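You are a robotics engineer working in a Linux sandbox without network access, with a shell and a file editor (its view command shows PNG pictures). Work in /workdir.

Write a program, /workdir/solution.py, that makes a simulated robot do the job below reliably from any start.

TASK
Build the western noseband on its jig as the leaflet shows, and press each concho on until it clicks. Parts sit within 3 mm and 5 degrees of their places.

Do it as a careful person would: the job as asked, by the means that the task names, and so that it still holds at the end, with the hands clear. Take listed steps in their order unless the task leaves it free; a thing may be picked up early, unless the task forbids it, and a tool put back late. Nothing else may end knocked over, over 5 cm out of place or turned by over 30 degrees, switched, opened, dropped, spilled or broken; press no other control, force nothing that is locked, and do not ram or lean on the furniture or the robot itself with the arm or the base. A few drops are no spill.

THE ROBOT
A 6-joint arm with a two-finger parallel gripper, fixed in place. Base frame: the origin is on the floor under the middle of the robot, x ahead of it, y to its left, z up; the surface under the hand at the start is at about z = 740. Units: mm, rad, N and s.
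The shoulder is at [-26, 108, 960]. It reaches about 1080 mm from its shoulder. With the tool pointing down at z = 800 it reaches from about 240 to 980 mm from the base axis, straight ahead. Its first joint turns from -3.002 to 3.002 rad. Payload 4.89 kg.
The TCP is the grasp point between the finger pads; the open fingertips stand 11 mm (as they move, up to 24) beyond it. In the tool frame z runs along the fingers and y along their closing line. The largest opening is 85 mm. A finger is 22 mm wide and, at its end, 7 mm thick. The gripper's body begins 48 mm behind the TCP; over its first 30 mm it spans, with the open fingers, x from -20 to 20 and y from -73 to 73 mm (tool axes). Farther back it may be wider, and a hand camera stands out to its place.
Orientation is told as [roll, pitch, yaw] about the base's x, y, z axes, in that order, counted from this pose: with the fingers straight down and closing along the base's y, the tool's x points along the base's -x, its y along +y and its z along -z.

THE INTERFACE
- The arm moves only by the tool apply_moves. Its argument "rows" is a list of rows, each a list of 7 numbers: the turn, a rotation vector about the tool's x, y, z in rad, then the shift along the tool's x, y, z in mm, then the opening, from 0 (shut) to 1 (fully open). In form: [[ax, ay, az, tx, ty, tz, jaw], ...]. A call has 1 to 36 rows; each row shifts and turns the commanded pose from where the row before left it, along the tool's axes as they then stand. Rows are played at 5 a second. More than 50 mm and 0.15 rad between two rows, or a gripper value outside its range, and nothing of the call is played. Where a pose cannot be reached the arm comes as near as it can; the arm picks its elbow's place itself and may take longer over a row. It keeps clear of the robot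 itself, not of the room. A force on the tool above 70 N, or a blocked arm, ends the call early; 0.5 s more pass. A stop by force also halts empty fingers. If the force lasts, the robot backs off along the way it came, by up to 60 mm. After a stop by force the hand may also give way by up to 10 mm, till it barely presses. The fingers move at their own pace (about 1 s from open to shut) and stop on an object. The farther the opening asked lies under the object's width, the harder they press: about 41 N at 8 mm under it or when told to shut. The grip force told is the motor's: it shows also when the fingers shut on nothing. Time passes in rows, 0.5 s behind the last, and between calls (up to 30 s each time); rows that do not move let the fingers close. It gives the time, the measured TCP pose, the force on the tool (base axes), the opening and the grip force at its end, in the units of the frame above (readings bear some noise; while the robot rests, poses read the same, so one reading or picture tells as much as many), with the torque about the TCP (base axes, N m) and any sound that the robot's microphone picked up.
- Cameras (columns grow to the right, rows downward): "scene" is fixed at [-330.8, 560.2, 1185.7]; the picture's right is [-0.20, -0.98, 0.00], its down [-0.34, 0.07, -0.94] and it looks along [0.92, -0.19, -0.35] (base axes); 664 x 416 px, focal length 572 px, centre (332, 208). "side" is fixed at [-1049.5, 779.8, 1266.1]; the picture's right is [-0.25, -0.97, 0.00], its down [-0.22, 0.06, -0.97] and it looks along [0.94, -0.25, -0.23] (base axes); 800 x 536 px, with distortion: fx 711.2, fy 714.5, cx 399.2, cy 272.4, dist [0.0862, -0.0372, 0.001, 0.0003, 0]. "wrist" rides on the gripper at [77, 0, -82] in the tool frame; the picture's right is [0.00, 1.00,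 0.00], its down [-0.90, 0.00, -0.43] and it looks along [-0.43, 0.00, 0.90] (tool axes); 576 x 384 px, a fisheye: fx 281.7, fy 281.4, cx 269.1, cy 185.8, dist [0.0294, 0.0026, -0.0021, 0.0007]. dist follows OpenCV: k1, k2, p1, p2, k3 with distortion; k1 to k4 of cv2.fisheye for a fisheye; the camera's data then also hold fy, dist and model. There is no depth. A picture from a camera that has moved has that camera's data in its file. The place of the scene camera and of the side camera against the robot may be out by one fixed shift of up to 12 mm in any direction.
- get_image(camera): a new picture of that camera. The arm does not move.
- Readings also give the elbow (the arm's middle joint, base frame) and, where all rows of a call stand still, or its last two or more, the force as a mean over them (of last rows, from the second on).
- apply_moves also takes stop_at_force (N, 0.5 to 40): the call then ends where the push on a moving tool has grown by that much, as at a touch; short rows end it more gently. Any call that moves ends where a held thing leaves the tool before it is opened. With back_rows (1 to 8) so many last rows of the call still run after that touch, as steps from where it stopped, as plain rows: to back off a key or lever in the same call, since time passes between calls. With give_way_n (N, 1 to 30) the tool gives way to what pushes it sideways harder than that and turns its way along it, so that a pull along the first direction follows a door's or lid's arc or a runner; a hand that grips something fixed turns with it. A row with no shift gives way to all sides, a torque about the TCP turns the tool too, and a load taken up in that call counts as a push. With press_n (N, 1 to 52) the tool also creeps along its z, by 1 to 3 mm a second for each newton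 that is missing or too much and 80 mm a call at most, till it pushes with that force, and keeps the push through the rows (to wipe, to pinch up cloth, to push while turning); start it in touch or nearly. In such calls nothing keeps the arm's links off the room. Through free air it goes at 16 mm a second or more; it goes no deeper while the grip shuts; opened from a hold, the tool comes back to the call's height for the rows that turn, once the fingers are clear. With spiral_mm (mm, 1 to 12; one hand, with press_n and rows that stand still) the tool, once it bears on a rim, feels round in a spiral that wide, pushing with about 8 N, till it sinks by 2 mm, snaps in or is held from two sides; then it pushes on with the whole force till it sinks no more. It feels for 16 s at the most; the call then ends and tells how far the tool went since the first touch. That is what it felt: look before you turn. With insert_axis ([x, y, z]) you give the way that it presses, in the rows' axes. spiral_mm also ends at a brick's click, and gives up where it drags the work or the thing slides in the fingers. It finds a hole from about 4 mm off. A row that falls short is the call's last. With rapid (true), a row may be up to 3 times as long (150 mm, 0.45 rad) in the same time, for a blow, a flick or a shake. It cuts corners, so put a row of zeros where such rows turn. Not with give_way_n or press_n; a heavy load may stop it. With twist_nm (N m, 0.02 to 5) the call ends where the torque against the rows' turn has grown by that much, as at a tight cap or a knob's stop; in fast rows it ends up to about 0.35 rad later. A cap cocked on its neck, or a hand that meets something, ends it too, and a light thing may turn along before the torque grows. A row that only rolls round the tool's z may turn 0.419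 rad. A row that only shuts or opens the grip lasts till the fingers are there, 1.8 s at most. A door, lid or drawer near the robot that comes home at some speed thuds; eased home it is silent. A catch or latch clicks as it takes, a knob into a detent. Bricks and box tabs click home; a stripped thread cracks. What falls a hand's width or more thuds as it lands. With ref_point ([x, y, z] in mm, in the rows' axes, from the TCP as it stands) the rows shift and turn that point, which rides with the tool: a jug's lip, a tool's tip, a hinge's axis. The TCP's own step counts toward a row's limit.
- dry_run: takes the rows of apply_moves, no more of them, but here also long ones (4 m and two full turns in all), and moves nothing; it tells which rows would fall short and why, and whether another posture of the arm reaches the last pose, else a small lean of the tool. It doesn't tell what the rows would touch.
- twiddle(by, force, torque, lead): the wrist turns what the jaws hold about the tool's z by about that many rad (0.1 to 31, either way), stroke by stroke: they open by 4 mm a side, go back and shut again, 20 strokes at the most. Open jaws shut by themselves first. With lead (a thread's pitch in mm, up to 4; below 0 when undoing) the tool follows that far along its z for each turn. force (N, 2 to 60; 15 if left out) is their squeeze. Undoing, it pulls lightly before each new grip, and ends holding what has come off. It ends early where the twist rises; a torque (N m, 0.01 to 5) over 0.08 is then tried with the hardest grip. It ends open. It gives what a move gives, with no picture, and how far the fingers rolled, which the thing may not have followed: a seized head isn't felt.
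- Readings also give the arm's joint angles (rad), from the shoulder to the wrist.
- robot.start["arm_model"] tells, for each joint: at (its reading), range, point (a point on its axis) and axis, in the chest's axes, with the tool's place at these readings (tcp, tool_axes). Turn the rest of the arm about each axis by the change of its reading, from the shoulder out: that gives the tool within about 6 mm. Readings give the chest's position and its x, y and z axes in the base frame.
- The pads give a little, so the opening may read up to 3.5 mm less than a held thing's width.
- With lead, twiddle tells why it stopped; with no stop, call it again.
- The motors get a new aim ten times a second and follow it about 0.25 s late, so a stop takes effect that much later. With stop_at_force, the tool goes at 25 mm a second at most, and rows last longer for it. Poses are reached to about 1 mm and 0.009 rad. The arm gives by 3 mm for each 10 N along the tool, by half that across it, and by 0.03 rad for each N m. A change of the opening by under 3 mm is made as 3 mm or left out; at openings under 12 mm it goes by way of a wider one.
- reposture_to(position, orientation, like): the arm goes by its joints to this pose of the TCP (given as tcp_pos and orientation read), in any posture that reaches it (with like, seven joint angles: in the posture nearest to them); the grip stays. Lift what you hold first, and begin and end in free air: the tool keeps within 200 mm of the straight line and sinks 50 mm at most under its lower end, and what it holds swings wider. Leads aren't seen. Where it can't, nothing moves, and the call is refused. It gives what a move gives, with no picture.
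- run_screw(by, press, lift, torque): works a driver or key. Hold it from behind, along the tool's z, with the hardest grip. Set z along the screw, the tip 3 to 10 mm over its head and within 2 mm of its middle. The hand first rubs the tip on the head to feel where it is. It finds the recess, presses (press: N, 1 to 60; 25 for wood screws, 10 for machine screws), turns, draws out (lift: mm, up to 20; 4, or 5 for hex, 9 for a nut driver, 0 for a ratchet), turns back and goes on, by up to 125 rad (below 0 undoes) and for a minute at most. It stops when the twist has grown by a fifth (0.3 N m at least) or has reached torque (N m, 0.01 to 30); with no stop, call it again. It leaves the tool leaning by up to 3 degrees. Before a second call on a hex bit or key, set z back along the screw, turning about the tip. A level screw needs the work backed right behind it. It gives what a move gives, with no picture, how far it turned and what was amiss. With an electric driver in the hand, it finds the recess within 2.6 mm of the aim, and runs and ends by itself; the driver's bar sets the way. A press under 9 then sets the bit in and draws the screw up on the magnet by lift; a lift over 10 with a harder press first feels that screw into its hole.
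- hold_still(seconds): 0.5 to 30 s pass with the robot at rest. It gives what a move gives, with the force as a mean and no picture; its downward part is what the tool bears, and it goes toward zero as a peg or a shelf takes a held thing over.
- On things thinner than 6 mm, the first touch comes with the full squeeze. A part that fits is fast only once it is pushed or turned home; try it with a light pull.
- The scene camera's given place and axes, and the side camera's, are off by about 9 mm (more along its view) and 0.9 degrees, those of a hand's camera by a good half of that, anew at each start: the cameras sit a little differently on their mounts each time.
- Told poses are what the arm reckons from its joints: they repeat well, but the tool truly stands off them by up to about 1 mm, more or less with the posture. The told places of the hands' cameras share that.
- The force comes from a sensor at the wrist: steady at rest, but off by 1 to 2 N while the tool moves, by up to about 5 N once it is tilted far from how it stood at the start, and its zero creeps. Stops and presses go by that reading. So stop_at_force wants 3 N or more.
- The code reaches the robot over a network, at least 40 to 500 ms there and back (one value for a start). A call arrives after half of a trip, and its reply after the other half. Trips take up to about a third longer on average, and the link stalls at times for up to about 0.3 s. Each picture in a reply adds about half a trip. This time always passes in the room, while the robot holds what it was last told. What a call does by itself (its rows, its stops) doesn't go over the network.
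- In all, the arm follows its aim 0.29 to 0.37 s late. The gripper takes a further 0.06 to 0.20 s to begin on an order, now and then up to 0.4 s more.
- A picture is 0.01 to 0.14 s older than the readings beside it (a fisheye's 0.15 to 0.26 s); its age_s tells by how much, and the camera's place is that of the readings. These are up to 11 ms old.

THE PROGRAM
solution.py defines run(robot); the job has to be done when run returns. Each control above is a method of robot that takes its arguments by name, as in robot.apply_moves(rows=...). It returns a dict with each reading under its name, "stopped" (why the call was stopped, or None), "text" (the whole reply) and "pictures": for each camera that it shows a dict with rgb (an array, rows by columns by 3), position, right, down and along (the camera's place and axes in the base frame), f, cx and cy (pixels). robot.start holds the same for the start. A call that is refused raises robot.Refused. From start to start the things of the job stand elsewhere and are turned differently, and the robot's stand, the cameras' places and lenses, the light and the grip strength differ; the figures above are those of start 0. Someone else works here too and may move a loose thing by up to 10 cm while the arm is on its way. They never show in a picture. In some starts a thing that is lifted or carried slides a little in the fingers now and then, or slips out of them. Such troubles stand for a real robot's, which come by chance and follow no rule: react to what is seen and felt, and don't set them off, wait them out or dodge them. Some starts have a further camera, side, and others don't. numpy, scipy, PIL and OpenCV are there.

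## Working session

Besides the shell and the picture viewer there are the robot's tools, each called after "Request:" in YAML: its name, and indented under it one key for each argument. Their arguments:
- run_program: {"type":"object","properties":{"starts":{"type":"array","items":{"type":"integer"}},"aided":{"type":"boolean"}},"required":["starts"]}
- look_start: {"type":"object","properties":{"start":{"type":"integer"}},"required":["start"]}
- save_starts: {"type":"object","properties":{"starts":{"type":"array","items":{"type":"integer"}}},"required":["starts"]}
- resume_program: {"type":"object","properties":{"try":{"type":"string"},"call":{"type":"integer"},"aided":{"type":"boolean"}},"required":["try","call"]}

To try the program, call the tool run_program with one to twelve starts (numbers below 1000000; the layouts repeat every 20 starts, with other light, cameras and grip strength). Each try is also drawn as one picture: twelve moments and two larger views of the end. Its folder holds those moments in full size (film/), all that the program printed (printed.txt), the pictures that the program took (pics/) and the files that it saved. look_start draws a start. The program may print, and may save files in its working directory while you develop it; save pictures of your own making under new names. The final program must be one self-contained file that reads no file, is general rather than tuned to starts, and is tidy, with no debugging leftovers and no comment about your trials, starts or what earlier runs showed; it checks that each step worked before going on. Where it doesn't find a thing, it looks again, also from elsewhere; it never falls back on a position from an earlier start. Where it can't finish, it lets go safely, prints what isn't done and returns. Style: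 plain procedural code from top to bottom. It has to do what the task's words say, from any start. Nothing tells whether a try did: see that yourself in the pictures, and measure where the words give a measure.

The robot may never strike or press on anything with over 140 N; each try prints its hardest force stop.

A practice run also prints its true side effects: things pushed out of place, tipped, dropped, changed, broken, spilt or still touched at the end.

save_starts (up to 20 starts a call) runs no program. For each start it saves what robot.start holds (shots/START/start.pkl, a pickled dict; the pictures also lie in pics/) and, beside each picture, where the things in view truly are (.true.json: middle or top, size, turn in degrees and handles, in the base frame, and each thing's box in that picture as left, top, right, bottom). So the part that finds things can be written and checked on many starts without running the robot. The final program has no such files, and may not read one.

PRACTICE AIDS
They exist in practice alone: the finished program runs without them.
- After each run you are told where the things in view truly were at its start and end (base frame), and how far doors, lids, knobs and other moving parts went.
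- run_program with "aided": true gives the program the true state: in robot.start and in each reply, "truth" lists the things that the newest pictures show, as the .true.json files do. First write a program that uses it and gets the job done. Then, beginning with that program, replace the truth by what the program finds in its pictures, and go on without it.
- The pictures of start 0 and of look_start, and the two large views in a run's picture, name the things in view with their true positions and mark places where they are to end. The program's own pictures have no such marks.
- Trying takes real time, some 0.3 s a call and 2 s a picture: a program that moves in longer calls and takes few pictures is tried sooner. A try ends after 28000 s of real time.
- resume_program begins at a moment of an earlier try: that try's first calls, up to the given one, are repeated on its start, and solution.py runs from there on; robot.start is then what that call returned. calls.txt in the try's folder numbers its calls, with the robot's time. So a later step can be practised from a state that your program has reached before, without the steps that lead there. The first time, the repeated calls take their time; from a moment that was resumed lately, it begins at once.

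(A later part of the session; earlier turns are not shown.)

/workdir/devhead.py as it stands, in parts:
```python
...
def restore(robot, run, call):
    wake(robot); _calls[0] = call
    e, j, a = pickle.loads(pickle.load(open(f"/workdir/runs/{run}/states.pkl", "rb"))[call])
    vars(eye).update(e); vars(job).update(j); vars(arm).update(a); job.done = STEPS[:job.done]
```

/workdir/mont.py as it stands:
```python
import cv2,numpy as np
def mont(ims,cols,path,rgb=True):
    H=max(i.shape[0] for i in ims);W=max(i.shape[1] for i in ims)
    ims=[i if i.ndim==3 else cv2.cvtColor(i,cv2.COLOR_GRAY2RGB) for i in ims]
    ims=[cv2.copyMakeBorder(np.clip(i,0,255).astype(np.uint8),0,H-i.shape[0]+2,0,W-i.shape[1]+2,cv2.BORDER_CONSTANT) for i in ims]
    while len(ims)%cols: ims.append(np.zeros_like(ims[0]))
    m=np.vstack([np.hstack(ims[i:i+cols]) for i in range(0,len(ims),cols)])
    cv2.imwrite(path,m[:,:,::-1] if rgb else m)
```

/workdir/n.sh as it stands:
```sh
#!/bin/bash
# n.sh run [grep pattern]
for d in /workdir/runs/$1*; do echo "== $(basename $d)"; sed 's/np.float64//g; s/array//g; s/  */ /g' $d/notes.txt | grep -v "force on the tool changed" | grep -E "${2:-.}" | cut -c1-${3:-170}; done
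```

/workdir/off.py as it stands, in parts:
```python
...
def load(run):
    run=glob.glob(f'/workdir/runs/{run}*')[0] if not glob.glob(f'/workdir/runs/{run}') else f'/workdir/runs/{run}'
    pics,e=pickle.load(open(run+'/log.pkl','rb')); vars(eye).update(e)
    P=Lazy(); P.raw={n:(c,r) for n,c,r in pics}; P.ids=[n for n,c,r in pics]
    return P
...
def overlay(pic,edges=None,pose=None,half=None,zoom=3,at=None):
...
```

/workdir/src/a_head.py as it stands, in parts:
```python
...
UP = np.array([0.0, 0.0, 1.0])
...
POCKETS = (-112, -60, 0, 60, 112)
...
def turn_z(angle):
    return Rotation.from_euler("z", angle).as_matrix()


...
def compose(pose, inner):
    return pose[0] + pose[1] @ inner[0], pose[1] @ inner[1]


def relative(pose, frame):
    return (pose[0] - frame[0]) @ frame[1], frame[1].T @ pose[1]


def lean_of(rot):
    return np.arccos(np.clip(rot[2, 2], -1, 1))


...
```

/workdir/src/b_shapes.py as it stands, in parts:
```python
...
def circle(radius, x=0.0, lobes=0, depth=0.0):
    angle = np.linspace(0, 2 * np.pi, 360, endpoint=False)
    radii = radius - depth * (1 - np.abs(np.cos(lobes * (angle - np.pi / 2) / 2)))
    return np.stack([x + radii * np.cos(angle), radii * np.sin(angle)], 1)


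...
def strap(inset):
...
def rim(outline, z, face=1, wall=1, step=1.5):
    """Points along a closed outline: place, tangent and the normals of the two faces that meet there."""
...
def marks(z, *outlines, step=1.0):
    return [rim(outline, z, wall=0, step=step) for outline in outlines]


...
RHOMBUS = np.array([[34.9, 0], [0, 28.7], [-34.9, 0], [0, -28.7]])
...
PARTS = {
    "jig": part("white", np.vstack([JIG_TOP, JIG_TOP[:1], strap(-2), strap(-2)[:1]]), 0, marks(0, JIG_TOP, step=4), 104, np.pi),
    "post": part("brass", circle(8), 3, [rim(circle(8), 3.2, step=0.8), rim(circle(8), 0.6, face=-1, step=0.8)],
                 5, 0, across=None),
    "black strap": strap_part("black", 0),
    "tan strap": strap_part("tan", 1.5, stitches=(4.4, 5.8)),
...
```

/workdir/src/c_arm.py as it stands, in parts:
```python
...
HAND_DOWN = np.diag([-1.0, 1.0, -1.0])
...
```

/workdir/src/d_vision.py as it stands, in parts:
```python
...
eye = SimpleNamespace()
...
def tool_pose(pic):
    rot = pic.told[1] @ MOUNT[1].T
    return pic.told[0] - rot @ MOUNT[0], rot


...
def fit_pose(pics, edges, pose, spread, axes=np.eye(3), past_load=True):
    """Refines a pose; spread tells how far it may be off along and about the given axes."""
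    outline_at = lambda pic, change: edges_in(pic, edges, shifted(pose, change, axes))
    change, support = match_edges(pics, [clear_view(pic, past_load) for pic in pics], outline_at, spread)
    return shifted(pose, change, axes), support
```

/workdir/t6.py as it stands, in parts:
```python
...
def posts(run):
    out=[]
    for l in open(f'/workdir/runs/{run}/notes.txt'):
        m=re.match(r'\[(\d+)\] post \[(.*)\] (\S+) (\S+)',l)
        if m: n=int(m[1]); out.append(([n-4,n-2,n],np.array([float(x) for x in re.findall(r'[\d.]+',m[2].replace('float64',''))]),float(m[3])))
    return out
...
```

```bash
cd /workdir && ./n.sh 016_start43 | sed -n '/tan strap/,$p'; ./n.sh 016_start42 | sed -n '12,26p'; ./n.sh 016_start56 | sed -n '3,22p;/star concho/,$p' | head -70; ./n.sh 016_start56 'tan strap'
```

```text
[207] ---- Step(name='tan strap', along=0, height=3)
[207] candidates tan strap [(0.71, 950, 263)]
[211] examine tan strap (([950.13, 264.28, 759.28]), (135.4), (2.8)) 0.74 1.00
[218] ! [952.42 264.64 785.08] o[-0.077, 0.002, 2.365] F[-1.4, -0.5, 10.9] w31.5/16.6 ['stopped in row 1: the held thing left the tool; the commanded pose is now the meas
[219] gripped tan strap [953.22 265.44 786.88] o[-0.082, 0.007, 2.362] F[-2.4, 0.3, 28.3] w27.3/41.6 [949.62 263.79 773.8 ] False
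[220] MISHAP the fingers missed the part
[226] candidates tan strap [(0.63, 963, 277), (0.26, 1042, 161)]
[230] examine tan strap (([966.32, 279.8 , 757.23]), (136.3), (14.5)) 0.74 1.00
[57] examine post (([502.33, 435.98, 757.12]), (0.0), (0.0)) 0.60 1.00
[57] seated? [ 0.46 0.3 -0.26] 0.00 0.00
[57] ---- Step(name='post', along=-60, height=-3)
[61] examine post (([250.48, 648.47, 748.27]), (-16.1), (109.3)) 0.65 1.00
[69] clear spot [412.55 529.57 744.88] 44.17 False
[74] gripped post [238.63 635.5 764.51] o[0.002, 0.002, 0.84] F[0.0, 0.1, 0.8] w4.8/36.6 [238.43 635.15 764.39] False
[80] stand [ 0.18 1.39 14.56] [-2.1, 1.1, -0.4]
[88] examine post (([420.38, 522.34, 740.16]), (0.0), (0.0)) 0.61 1.00
[93] gripped post [423.2 526.36 775.2 ] o[0.004, 0.001, 0.97] F[-0.1, 0.4, 0.4] w4.8/36.7 [423.22 526.46 774.77] False
[97] jig [0.36 0.14 0. ] -0.04 [0.94]
[97] in hand 0 [-0.09 0.03 -0.04] [ 0. 0.07 -0. ] [0.64 0.63 0.64]
[102] down [0.64 0.29 0.23] [0.0, 0.2, 0.5]
[108] examine post (([543.55, 466.1 , 758.04]), (0.0), (0.0)) 0.58 1.00
[108] seated? [-0.49 0.29 0.66] 0.00 0.00
[108] ---- Step(name='post', along=0, height=-3)
[32] front 17.85
[32] ---- Step(name='post', along=-112, height=-3)
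[32] candidates post [(0.96, 818, 122), (0.89, 769, 261), (0.84, 414, 478), (0.81, 345, 598), (0.73, 304, 716), (0.73, 320, 649), (0.55, 274, 609), (0.33, 790, 254), (0.2
[36] examine post (([303.44, 714.74, 748.85]), (0.0), (0.0)) 0.74 1.00
[42] gripped post [305.05 719.17 780.63] o[-0.01, -0.017, 1.241] F[-0.4, -0.1, -0.5] w0.0/21.5 [305.05 719.47 780.74] False
[43] MISHAP the fingers missed the part
[49] candidates post [(0.92, 318, 648), (0.77, 282, 670), (0.56, 274, 611), (0.4, 345, 599)]
[53] examine post (([281.6 , 670.72, 748.98]), (0.0), (0.0)) 0.69 1.00
[58] gripped post [286.23 669.61 780.29] o[0.021, -0.017, -0.253] F[-0.2, -0.6, -0.4] w4.7/26.3 [286.45 669.49 780.88] False
[62] jig [ 0.23 -0.55 0. ] -0.08 [0.94]
[62] in hand 0 [ 0.18 0. -0.01] [0. 0.06 0. ] [0.46 0.47 0.58]
[66] down [-0.27 -0.18 -2.68] [0.0, -0.3, 0.3]
[67] down [ 0.09 0.03 -2.08] [0.2, -0.4, -0.5]
[70] jig [ 0.13 -0.65 0. ] -0.09 [0.95]
[70] in hand 2 [-2.17 0.04 -0.08] [-0.03 -7.6 -0. ] [0.39 0.43 0.6 ]
[75] down [-0.06 -0.69 0.49] [-0.5, -0.2, 0.2]
[81] examine post (([596.01, 571.26, 756.49]), (0.0), (0.0)) 0.61 1.00
[81] seated? [ 0.7 -0.61 -0.37] 0.00 0.00
[81] ---- Step(name='post', along=-60, height=-3)
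[85] examine post (([279.89, 615.56, 748.21]), (5.2), (110.8)) 0.62 1.00
[507] ---- Step(name='star concho', along=0, height=12)
[507] candidates star concho [(1.0, 817, 321), (0.99, 393, 768), (0.92, 754, 188), (0.76, 435, 617), (0.75, 598, 679), (0.74, 359, 695), (0.7, 435, 833), (0.59, 890, 128)
[511] examine star concho (([755.15, 187.34, 756.56]), (25.3), (0.0)) 0.72 1.00
[516] gripped star concho [755.15 186.79 780.84] o[0.016, -0.012, -0.18] F[0.0, -0.9, 0.1] w31.6/29.2 [755.15 187.34 781.23] False
[520] jig [0.24 0.14 0. ] -0.11 [0.96]
[520] in hand 0 [ 0.27 -0.07 -0.08] [ 0.02 0.37 -0.16] [0.72 0.72 0.73]
[525] down [-0.16 0.33 -2.01] [-0.1, -0.9, 1.4]
[526] press 15 [0.81 0.43 0.12] False
[527] press 21 [ 0.81 0.53 -0.58] False
[533] examine star concho (([675.92, 492.83, 773.77]), (-47.5), (0.0)) 0.65 1.00
[536] press home 20 [ 0.47 -0.28 -10.12] True
[541] examine star concho (([675.65, 492.62, 772.72]), (24.8), (0.0)) 0.68 1.00
[541] seated? [0.61 0.57 0.85] -1.97 0.00
[541] ---- Step(name='silver concho', along=-60, height=12)
[541] candidates silver concho [(0.94, 828, 198), (0.93, 891, 131), (0.93, 753, 188), (0.8, 387, 762), (0.77, 810, 318), (0.73, 434, 619), (0.73, 355, 697), (0.66, 595, 6
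[545] examine silver concho (([831.2 , 197.75, 756.35]), (13.1), (0.0)) 0.71 1.00
[551] gripped silver concho [830.96 198. 781.31] o[0.007, -0.023, 0.498] F[0.1, -0.6, -0.3] w24.8/29.2 [831.2 197.75 781.51] False
[555] jig [-0.87 -0.24 0. ] -0.08 [0.85]
[555] in hand 0 [-0.15 -0.06 0.06] [-0. 0.5 -0.25] [0.71 0.71 0.73]
[560] down [-0.36 0.37 -1.82] [-0.1, -1.2, 1.5]
[561] press 15 [0.46 0.21 0.14] False
[562] press 21 [ 0.66 0.41 -0.56] False
[568] examine silver concho (([633.25, 535.51, 773.78]), (-45.0), (0.0)) 0.70 1.00
[571] press home 20 [ 0.46 0.35 -10.26] True
[576] examine silver concho (([633.2 , 535.01, 772.84]), (-15.8), (0.0)) 0.70 1.00
[576] seated? [0.62 0.28 0.98] -0.57 0.00
[576] ---- Step(name='silver concho', along=60, height=12)
[580] examine silver concho (([893.34, 132.78, 756.4 ]), (13.1), (0.0)) 0.71 1.00
[586] gripped silver concho [893.58 132.47 780.87] o[0.012, -0.016, -0.028] F[0.4, -0.8, -0.4] w24.8/29.2 [893.34 132.78 781.57] False
[590] jig [0.15 0.33 0. ] -0.11 [0.87]
[590] in hand 0 [ 0.07 -0.03 0.12] [-0.01 0.42 -0.22] [0.72 0.72 0.75]
[595] down [-0.28 0.14 -1.99] [0.1, -0.8, 1.5]
[596] press 15 [ 0.72 -0.15 0.6 ] False
[597] press 21 [ 0.92 0.75 -0. ] False
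[603] examine silver concho (([717.95, 450.76, 773.91]), (-44.4), (0.0)) 0.68 1.00
[606] press home 20 [ 0.06 -0.39 -10.1 ] True
[611] examine silver concho (([718. , 450.4 , 772.63]), (-14.7), (0.0)) 0.68 1.00
[611] seated? [0.41 0.92 0.76] 0.55 0.00
[611] ---- Step(name='brass concho', along=-112, height=12)
[611] candidates brass concho [(0.88, 811, 120), (0.87, 762, 261), (0.65, 343, 595), (0.61, 399, 481), (0.6, 422, 464), (0.55, 300, 704), (0.54, 314, 640), (0.48, 354, 58
[615] examine brass concho (([817.37, 122.47, 756.33]), (0.0), (0.0)) 0.60 0.81
[621] gripped brass concho [817.42 122.58 781.52] o[0.017, -0.019, 0.166] F[0.5, -0.9, -0.8] w20.1/28.7 [817.37 122.47 781.74] False
[625] jig [ 0.36 -0.25 0. ] 0.01 [0.91]
[625] in hand 0 [ 0.12 -0.05 -0.14] [-0. 0.05 -0. ] [0.66 0.69 0.7 ]
[630] down [ 0.08 -0.1 -1.94] [-0.3, -1.0, 0.5]
[631] press 15 [0.98 0.31 0.03] False
[632] press 21 [ 0.98 0.31 -0.87] False
[638] examine brass concho (([596.74, 572.25, 773.78]), (-45.2), (0.0)) 0.59 0.64
[641] press home 20 [ 0.77 -0.31 -9.88] True
[646] examine brass concho (([596.21, 571.92, 772.76]), (-45.2), (0.0)) 0.58 0.72
== 016_start56
[256] ---- Step(name='tan strap', along=0, height=3)
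[256] candidates tan strap [(0.72, 947, 308)]
[260] examine tan strap (([949.51, 310.7 , 758.72]), (133.4), (2.8)) 0.74 1.00
[267] gripped tan strap [948.67 311.3 773.41] o[0.07, -0.07, -0.818] F[0.2, -0.6, 0.2] w70.7/28.1 [948.25 311.01 773.21] False
[285] examine tan strap (([674.97, 491.68, 764.06]), (-45.4), (3.7)) 0.65 1.00
```

View /workdir/runs/016_start43/film.png

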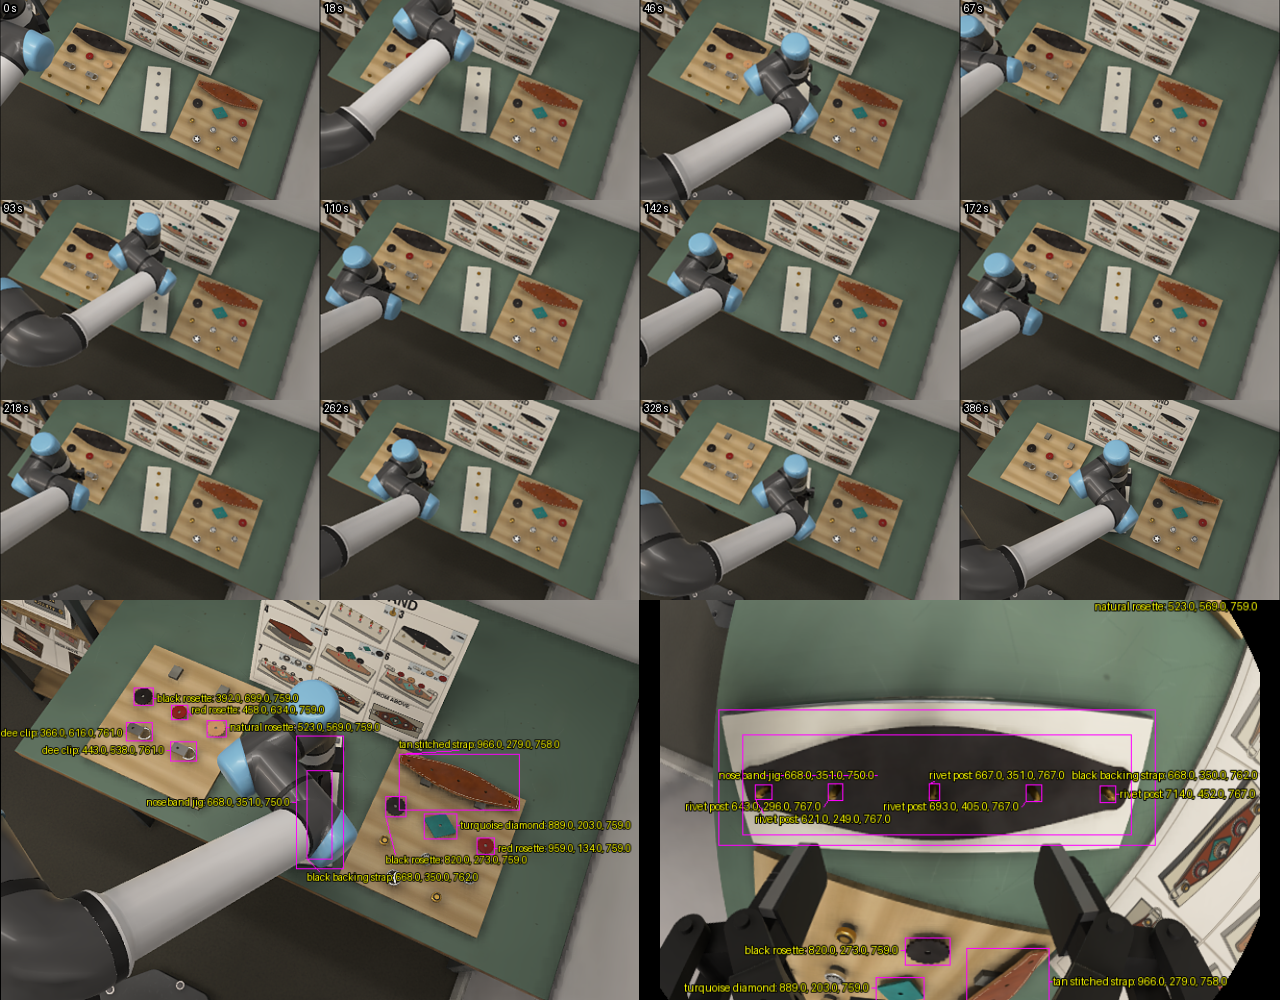

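```bash
cd /workdir && cat > t17.py <<'E'
from off import *
P=load('016_start56')
for i in P.ids[:20]:
    p=P[i]; t=tool_pose(p); r=p.r
    rot=Rotation.from_euler("xyz", r["orientation"]).as_matrix() @ HAND_DOWN
    print(i,r['tcp_pos'],r['orientation'],t[0]-r['tcp_pos'],Rotation.from_matrix(t[1]@rot.T).as_rotvec()*1000,[l[:150] for l in r['text'].split('\n') if 'reach' in l or 'short' in l or 'limit' in l])
ims=[overlay(P[i],half=50,zoom=3) for i in (62,70,145,170)]
Q=load('016_start43')
for ids,c,y in (((209,211),(950.13, 264.28, 758.3),135.4),):
    ps=[Q[i] for i in ids]
    for sp in ([1,1,1,0,0,.02],[1,1,1,.06,.06,.02]):
        q,s=fit_pose(ps,PARTS['tan strap'].edges,(np.array(c),turn_z(np.radians(y))),sp); print(q[0],np.degrees(lean_of(q[1])),s)
    q=(np.array(c),turn_z(np.radians(y)))
    ims+=[overlay(p,PARTS['tan strap'].edges,q,half=50,zoom=3,at=q[0]+q[1]@o) for p in ps for o in ([0,25,3],[0,-25,3])]
ims+=[overlay(p,PARTS['tan strap'].edges,q,half=50,zoom=3,at=q[0]+q[1]@o) for p in ps for o in ([110,0,3],[-110,0,3])]
mont(ims,4,'v/a.png')
E
python3 t17.py
```

```text
2 [232.5, 532.9, 940.3] [-0.004, 0.002, 1.251] [0.29 0.99 0.14] [-0.09  0.12 -1.77] []
4 [419.4, 428.5, 940.6] [0.0, -0.004, 0.876] [ 0.15  0.9  -0.15] [-1.95 -1.09 -0.84] []
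6 [554.1, 263.0, 940.7] [0.0, 0.005, 0.489] [ 0.17  0.85 -0.23] [-1.79 -0.22 -1.12] []
8 [615.7, 58.3, 940.7] [0.005, 0.002, 0.103] [ 0.05  0.68 -0.11] [-1.03 -0.72 -0.53] []
10 [831.2, 107.8, 939.9] [-0.002, 0.0, 0.138] [ 0.13  0.59 -0.19] [-0.17 -1.46 -1.66] []
12 [760.4, 341.2, 939.7] [0.0, 0.002, 0.45] [0.33 0.86 0.06] [-1.19 -0.75 -2.31] []
14 [620.6, 541.7, 940.3] [-0.002, 0.003, 0.768] [0.48 0.85 0.04] [ 0.   -1.31 -2.84] []
16 [426.5, 688.8, 940.2] [0.0, -0.004, 1.082] [ 0.38  1.01 -0.05] [-0.95 -0.19 -2.33] []
18 [669.1, 494.2, 910.2] [0.002, 0.002, 0.684] [0.31 0.95 0.06] [-0.76 -2.52 -1.2 ] []
20 [669.1, 494.4, 890.8] [-0.003, 0.002, -0.89] [0.11 0.6  0.07] [-0.71 -1.7  -1.59] []
22 [683.9, 474.9, 826.8] [0.002, 0.349, -0.888] [ 0.    1.09 -0.24] [-0.87 -0.66 -1.58] []
24 [647.2, 477.0, 835.4] [-0.002, -0.346, 0.677] [0.51 1.01 0.13] [-0.11 -0.83 -2.05] []
26 [689.6, 511.2, 824.0] [-0.002, 0.415, 0.677] [ 0.06  0.76 -0.09] [-0.81 -0.5  -2.11] []
28 [666.7, 492.1, 839.6] [-0.023, -0.002, 2.25] [ 0.18  1.04 -0.09] [-1.93 -1.07 -1.58] []
30 [665.2, 491.5, 899.7] [-0.023, 0.0, 2.25] [ 0.2   1.05 -0.29] [-0.41  0.18 -1.84] []
32 [623.1, 441.6, 822.6] [-0.002, -0.023, 0.777] [0.39 1.23 0.02] [-1.31  0.02 -0.78] []
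34 [268.0, 718.3, 807.6] [0.019, -0.016, -0.071] [ 0.3   0.7  -0.15] [ 0.29  0.06 -1.56] []
36 [291.7, 682.6, 807.6] [-0.01, -0.017, 1.241] [ 0.19  1.05 -0.01] [ 0.22 -1.95 -2.3 ] []
47 [294.3, 692.6, 929.1] [-0.011, -0.019, 1.241] [ 0.18  0.88 -0.15] [-0.86 -1.26 -2.54] []
49 [319.9, 768.1, 930.5] [-0.01, -0.018, 1.241] [0.65 0.96 0.02] [-0.55 -2.17 -2.55] []
[950.26 264.12 759.91] 0.0 [0.69 0.71]
[950.14 264.3  759.24] 2.8827524214765097 [0.79 0.73]
```

View /workdir/v/a.png

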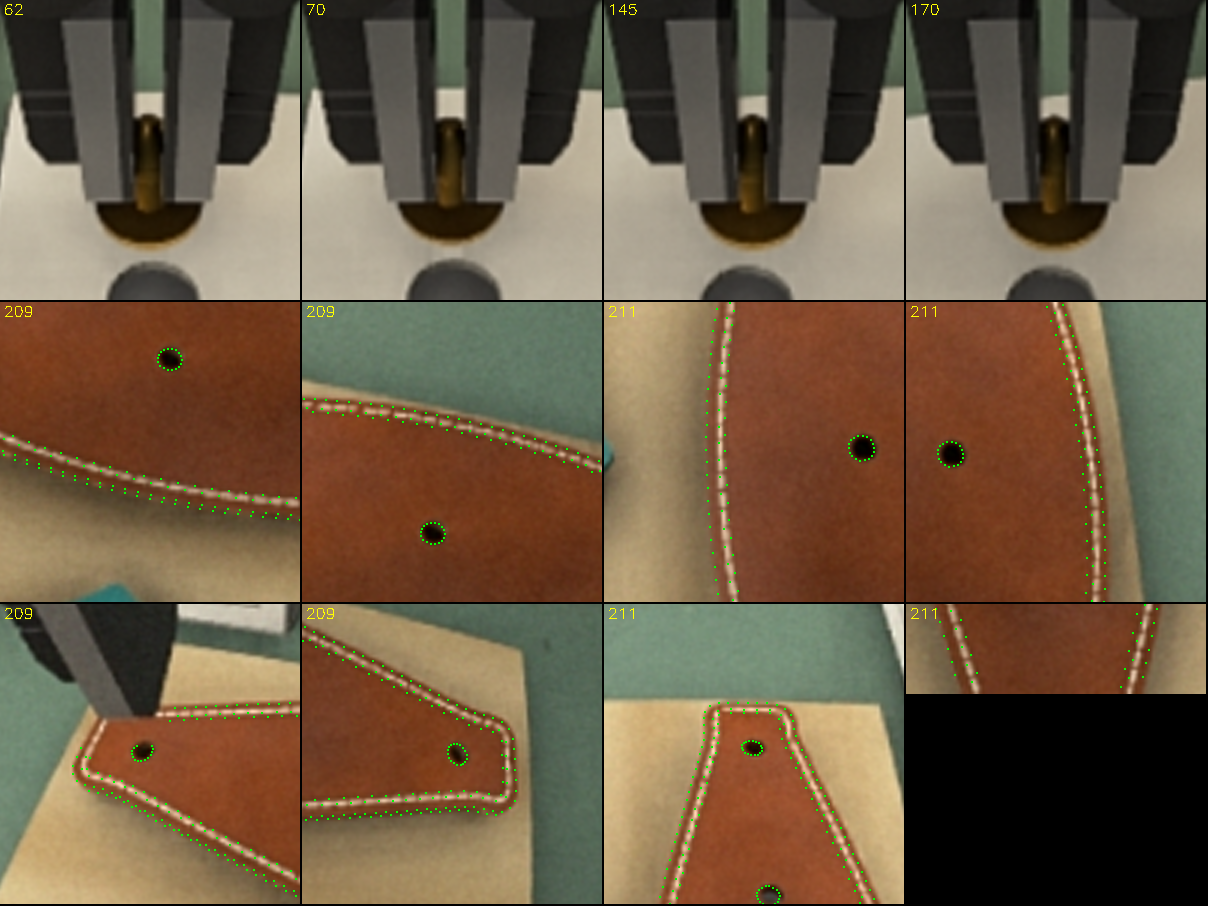

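```bash
cd /workdir && python3 - <<'E'
from off import *
P=load('016_start56')
print(P[26].r['text']); print(P[26].r['stopped']); print(P[24].r['joint angles'],P[28].r['joint angles'])
E
sed -n 24,29p runs/016_start56/calls.txt; cat > ds.py <<'E'
from off import *
import re
def examines(run):
    out=[]; step=None
    for l in open(f'/workdir/runs/{run}/notes.txt'):
        l=l.replace('np.float64','').replace('array','')
        m=re.match(r'\[(\d+)\] examine ([a-z ]+) \(\(\[(.*?)\]\), \((.*?)\), \((.*?)\)\) (\S+) (\S+)',l)
        if m: out.append((int(m[1]),m[2],np.array([float(x) for x in m[3].split(',')]),float(m[4]),float(m[5]),float(m[6])))
    return out
def bench_of(run):
    return pickle.loads(list(pickle.load(open(f'/workdir/runs/{run}/states.pkl','rb')).values())[0])[1]['bench']
E
cat > t18.py <<'E'
from ds import *
def leather(outline, step):
    top = rim(outline, 3, step=step); top[:, 2] = top[:, 3] = 0.35*UP - top[:, 3]
    return [top, rim(outline, 0, face=-1, step=step)]
holes=[circle(3,x) for x in POCKETS]
NEW={'tan strap':np.vstack(leather(strap(1.5),2)+marks(3,*holes)+marks(3,strap(4.4),strap(5.8),step=4)),
 'black strap':np.vstack(leather(strap(0),2)+marks(3,*holes)),'diamond':np.vstack(leather(RHOMBUS,1)+marks(3,circle(3),step=.6))}
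for n in ('black','red','natural'): NEW[n+' rosette']=np.vstack(leather(PARTS[n+' rosette'].outline,.8)+marks(3,circle(3),step=.6))
res={}
for run in ('014_start0','016_start42','016_start43','016_start56'):
    P=load(run); b=bench_of(run); print(run,b)
    for n,name,c,yaw,lean,sup in examines(run):
        if name not in NEW or lean>6 or sup<.42: continue
        ps=[P[n-2],P[n]]; z0=b+17.5 if c[2]<b+20 and not (name=='black strap' and c[2]>b+19) else b+20+{'black strap':0,'tan strap':3,'diamond':6,'black rosette':6}.get(name,9)
        row=[]
        for e in (PARTS[name].edges,NEW[name]):
            st=(np.r_[c[:2],z0],turn_z(np.radians(yaw))); L=min(.12,8/PARTS[name].size)
            q,s=fit_pose(ps,e,st,[2,2,2,0,0,.05],st[1]); q2,s2=fit_pose(ps,e,st,[2,2,2,L,L,.05],st[1])
            row+=[q[0][2]-z0,s.min(),s2.mean()-s.mean(),np.degrees(lean_of(q2[1]))]
        res.setdefault((name,z0>b+18),[]).append(row)
for k,v in sorted(res.items()): v=np.array(v); print(k,len(v),'\n   mean',v.mean(0),'\n   maxabs',abs(v).max(0))
E
python3 t18.py
```

```text
t: 51.8
tcp_pos: [689.6, 511.2, 824.0]
orientation: [-0.002, 0.415, 0.677]
force: [-0.7, 0.4, 0.0]
mean force: [-1.58, -0.34, 1.33]
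wrist_torque: [-0.02, -0.09, 0.03]
gripper_width: 85.2
grasp_force: 0.2
joint angles: [0.534, 1.391, 0.0, 0.052, 1.033, 1.63, -0.131]
elbow: [415.9, 219.0, 1036.1]
joints allow a turn about the tool's z of: [3.142, -2.793]
chest position: [-0.1, -0.0, 959.9]
chest axes: [[1.0, 0.0, 0.0], [0.0, 1.0, 0.0], [0.0, 0.0, 1.0]]
None
[0.483, 0.691, 0.0, 1.595, 2.628, 1.506, -0.182] [0.508, 0.82, 0.0, 1.199, 2.042, 1.566, -1.742]
24 48.5 s get_image
25 51.8 s apply_moves
26 52.2 s get_image
27 56.6 s apply_moves
28 57.1 s get_image
29 59.3 s apply_moves
014_start0 740.0474810492881
016_start42 740.377703117657
016_start43 740.4246444959834
016_start56 739.8646269761256
('black rosette', np.False_) 6 
   mean [-0.54  0.7   0.01  0.75 -0.54  0.8   0.    0.56] 
   maxabs [0.78 0.74 0.02 1.79 0.74 0.83 0.01 1.01]
('black rosette', np.True_) 6 
   mean [ 0.32  0.67 -0.    1.2   0.37  0.79 -0.    0.37] 
   maxabs [0.68 0.7  0.02 2.43 0.7  0.81 0.   0.6 ]
('black strap', np.False_) 4 
   mean [0.93 0.74 0.02 1.73 0.96 0.78 0.01 1.45] 
   maxabs [1.31 0.76 0.03 2.15 1.33 0.82 0.03 2.2 ]
('black strap', np.True_) 4 
   mean [0.34 0.76 0.02 1.35 0.33 0.79 0.01 1.43] 
   maxabs [0.5  0.78 0.03 2.05 0.48 0.82 0.04 2.12]
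('diamond', np.False_) 3 
   mean [0.53 0.66 0.01 1.28 0.53 0.77 0.01 0.67] 
   maxabs [0.63 0.66 0.01 1.36 0.62 0.78 0.01 0.83]
('diamond', np.True_) 3 
   mean [1.71 0.6  0.01 1.21 1.73 0.72 0.02 0.99] 
   maxabs [1.89 0.62 0.02 1.43 1.92 0.72 0.03 1.28]
('natural rosette', np.False_) 3 
   mean [-0.24  0.7   0.01  0.61 -0.16  0.67  0.    1.1 ] 
   maxabs [0.53 0.71 0.01 0.71 0.45 0.73 0.01 2.55]
('natural rosette', np.True_) 3 
   mean [0.84 0.71 0.01 1.65 0.91 0.81 0.01 0.65] 
   maxabs [1.1  0.75 0.02 2.15 1.13 0.82 0.01 1.24]
('red rosette', np.False_) 6 
   mean [-0.45  0.77  0.01  0.74 -0.37  0.77  0.01  1.37] 
   maxabs [0.91 0.78 0.02 1.27 0.89 0.81 0.02 2.49]
('red rosette', np.True_) 6 
   mean [0.82 0.67 0.02 1.48 1.03 0.68 0.03 2.91] 
   maxabs [1.36 0.7  0.03 2.2  1.53 0.73 0.07 4.46]
('tan strap', np.False_) 4 
   mean [1.33 0.67 0.05 2.81 1.59 0.7  0.02 2.51] 
   maxabs [2.07 0.68 0.07 2.92 2.28 0.73 0.03 2.75]
('tan strap', np.True_) 3 
   mean [0.21 0.63 0.04 3.39 0.84 0.66 0.03 3.67] 
   maxabs [1.44 0.63 0.08 3.78 1.89 0.68 0.05 3.81]
```

```bash
cd /workdir && ./n.sh 016_start56 | sed -n '1,2p;23,62p' | grep -E 'calib|hand|down|grip|seated'; ./n.sh 016_start42 | grep -E 'hand|down' | head -12; cat > t19.py <<'E'
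from ds import *
ims=[]
for run,ex,g,h in (('016_start56',53,((286.23,669.61,780.29),(0.021,-0.017,-0.253)),62),('016_start42',88,((423.2,526.36,775.2),(0.004,0.001,0.97)),97)):
    P=load(run); c=[e for e in examines(run) if e[0]==ex][0][2]
    tool=(np.array(g[0]),Rotation.from_euler('xyz',g[1]).as_matrix()@HAND_DOWN)
    grip=relative((c,np.eye(3)),tool); print(grip[0],eye.error); grip[0][1]=0
    q=compose(tool_pose(P[h]),grip)
    ims+=[overlay(P[h],post_edges,q,half=40,zoom=5,at=q[0]+8*UP)]+[overlay(P[i],post_edges,(c,np.eye(3)),half=40,zoom=5) for i in (ex-2,ex)]
mont(ims,3,'v/a.png')
E
python3 t19.py
```

```text
[30] calibration 0.17 [-0.35 0.27 8.24] [0.89 0.9 0.91 0.94 0.95 0.92 0.95]
[98] gripped post [267.7 603.64 763.83] o[-0.002, -0.023, 0.764] F[-0.2, -0.1, -0.4] w4.7/26.2 [266.82 602.98 763.92] True
[116] gripped post [547.59 415.19 774.49] o[0.0, -0.026, 0.703] F[-0.3, -0.6, 0.2] w4.7/25.7 [547.92 414.78 774.26] False
[120] in hand 0 [ 0.22 0.04 -0.03] [ 0.01 0.05 -0. ] [0.48 0.46 0.54]
[124] down [-0.07 -0.08 -0.68] [-0.2, -0.4, -0.5]
[130] seated? [ 0.38 0.11 -0.36] 0.00 0.00
[141] gripped post [320.01 653.45 780.86] o[-0.012, -0.022, 1.187] F[-0.4, -0.2, 0.4] w4.7/26.5 [320.26 653.55 780.74] False
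[145] in hand 1 [-2.43 -0.06 1.36] [-0.01 -0.16 0. ] [0.45 0.52 0.58]
[150] down [-0.86 -0.56 1.5 ] [-0.1, -0.2, 0.5]
[156] seated? [ 0.41 -0.12 -0.16] 0.00 0.00
[166] gripped post [348.59 603.35 780.82] o[-0.007, -0.021, 1.124] F[0.2, -0.2, -0.3] w4.7/26.0 [348.11 603.45 780.73] False
[170] in hand 2 [-1.93 0.02 -0.26] [ 0.05 -4.21 -0. ] [0.46 0.49 0.59]
[173] down [-0.27 0.17 -0.07] [0.2, -0.4, 0.8]
[179] seated? [ 0.26 -0.08 0.13] 0.00 0.00
[189] gripped post [418.97 487.44 774.11] o[0.0, -0.023, 0.939] F[-0.3, -0.8, -0.6] w4.7/26.4 [419.31 487.34 774.26] False
[193] in hand 0 [-0.52 0.02 -0.06] [ 0. -0.1 0. ] [0.43 0.45 0.55]
[198] down [-0.83 0.04 0.68] [0.0, -0.7, 0.9]
[204] seated? [ 0.15 0.64 -0.02] 0.00 0.00
[45] in hand 0 [0.2 0.04 0.04] [ 0.01 -0.02 -0. ] [0.6 0.6 0.61]
[50] down [-0.32 0.11 -2.49] [-1.0, -0.7, 0.1]
[51] down [-0.31 0.11 -0.09] [0.1, 0.0, 1.2]
[97] in hand 0 [-0.09 0.03 -0.04] [ 0. 0.07 -0. ] [0.64 0.63 0.64]
[102] down [0.64 0.29 0.23] [0.0, 0.2, 0.5]
[123] in hand 0 [0.2 0.04 0.03] [0.01 0.02 0. ] [0.65 0.64 0.66]
[127] down [-0.45 -0.26 -0.03] [0.4, -0.1, 0.9]
[153] in hand 0 [0.16 0. 0.01] [ 0.01 0.04 -0. ] [0.63 0.63 0.62]
[155] down [-0.43 0.32 0.33] [0.1, 0.2, 0.7]
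[173] in hand 0 [-0.05 0. -0.03] [0. 0.05 0. ] [0.63 0.63 0.67]
[175] down [-0.25 0.09 0.34] [0.5, 0.6, 0.4]
[202] in hand 0 [ 0.09 0.01 -0.22] [-0. 0.28 0.08] [0.81 0.8 0.81]
[ 5.29 -0.74 31.22] [-0.35  0.27  8.24 -0.01 -0.01  0.  ]
[ 4.88 -0.09 35.04] [1.12 3.17 0.16 0.01 0.01 0.  ]
```

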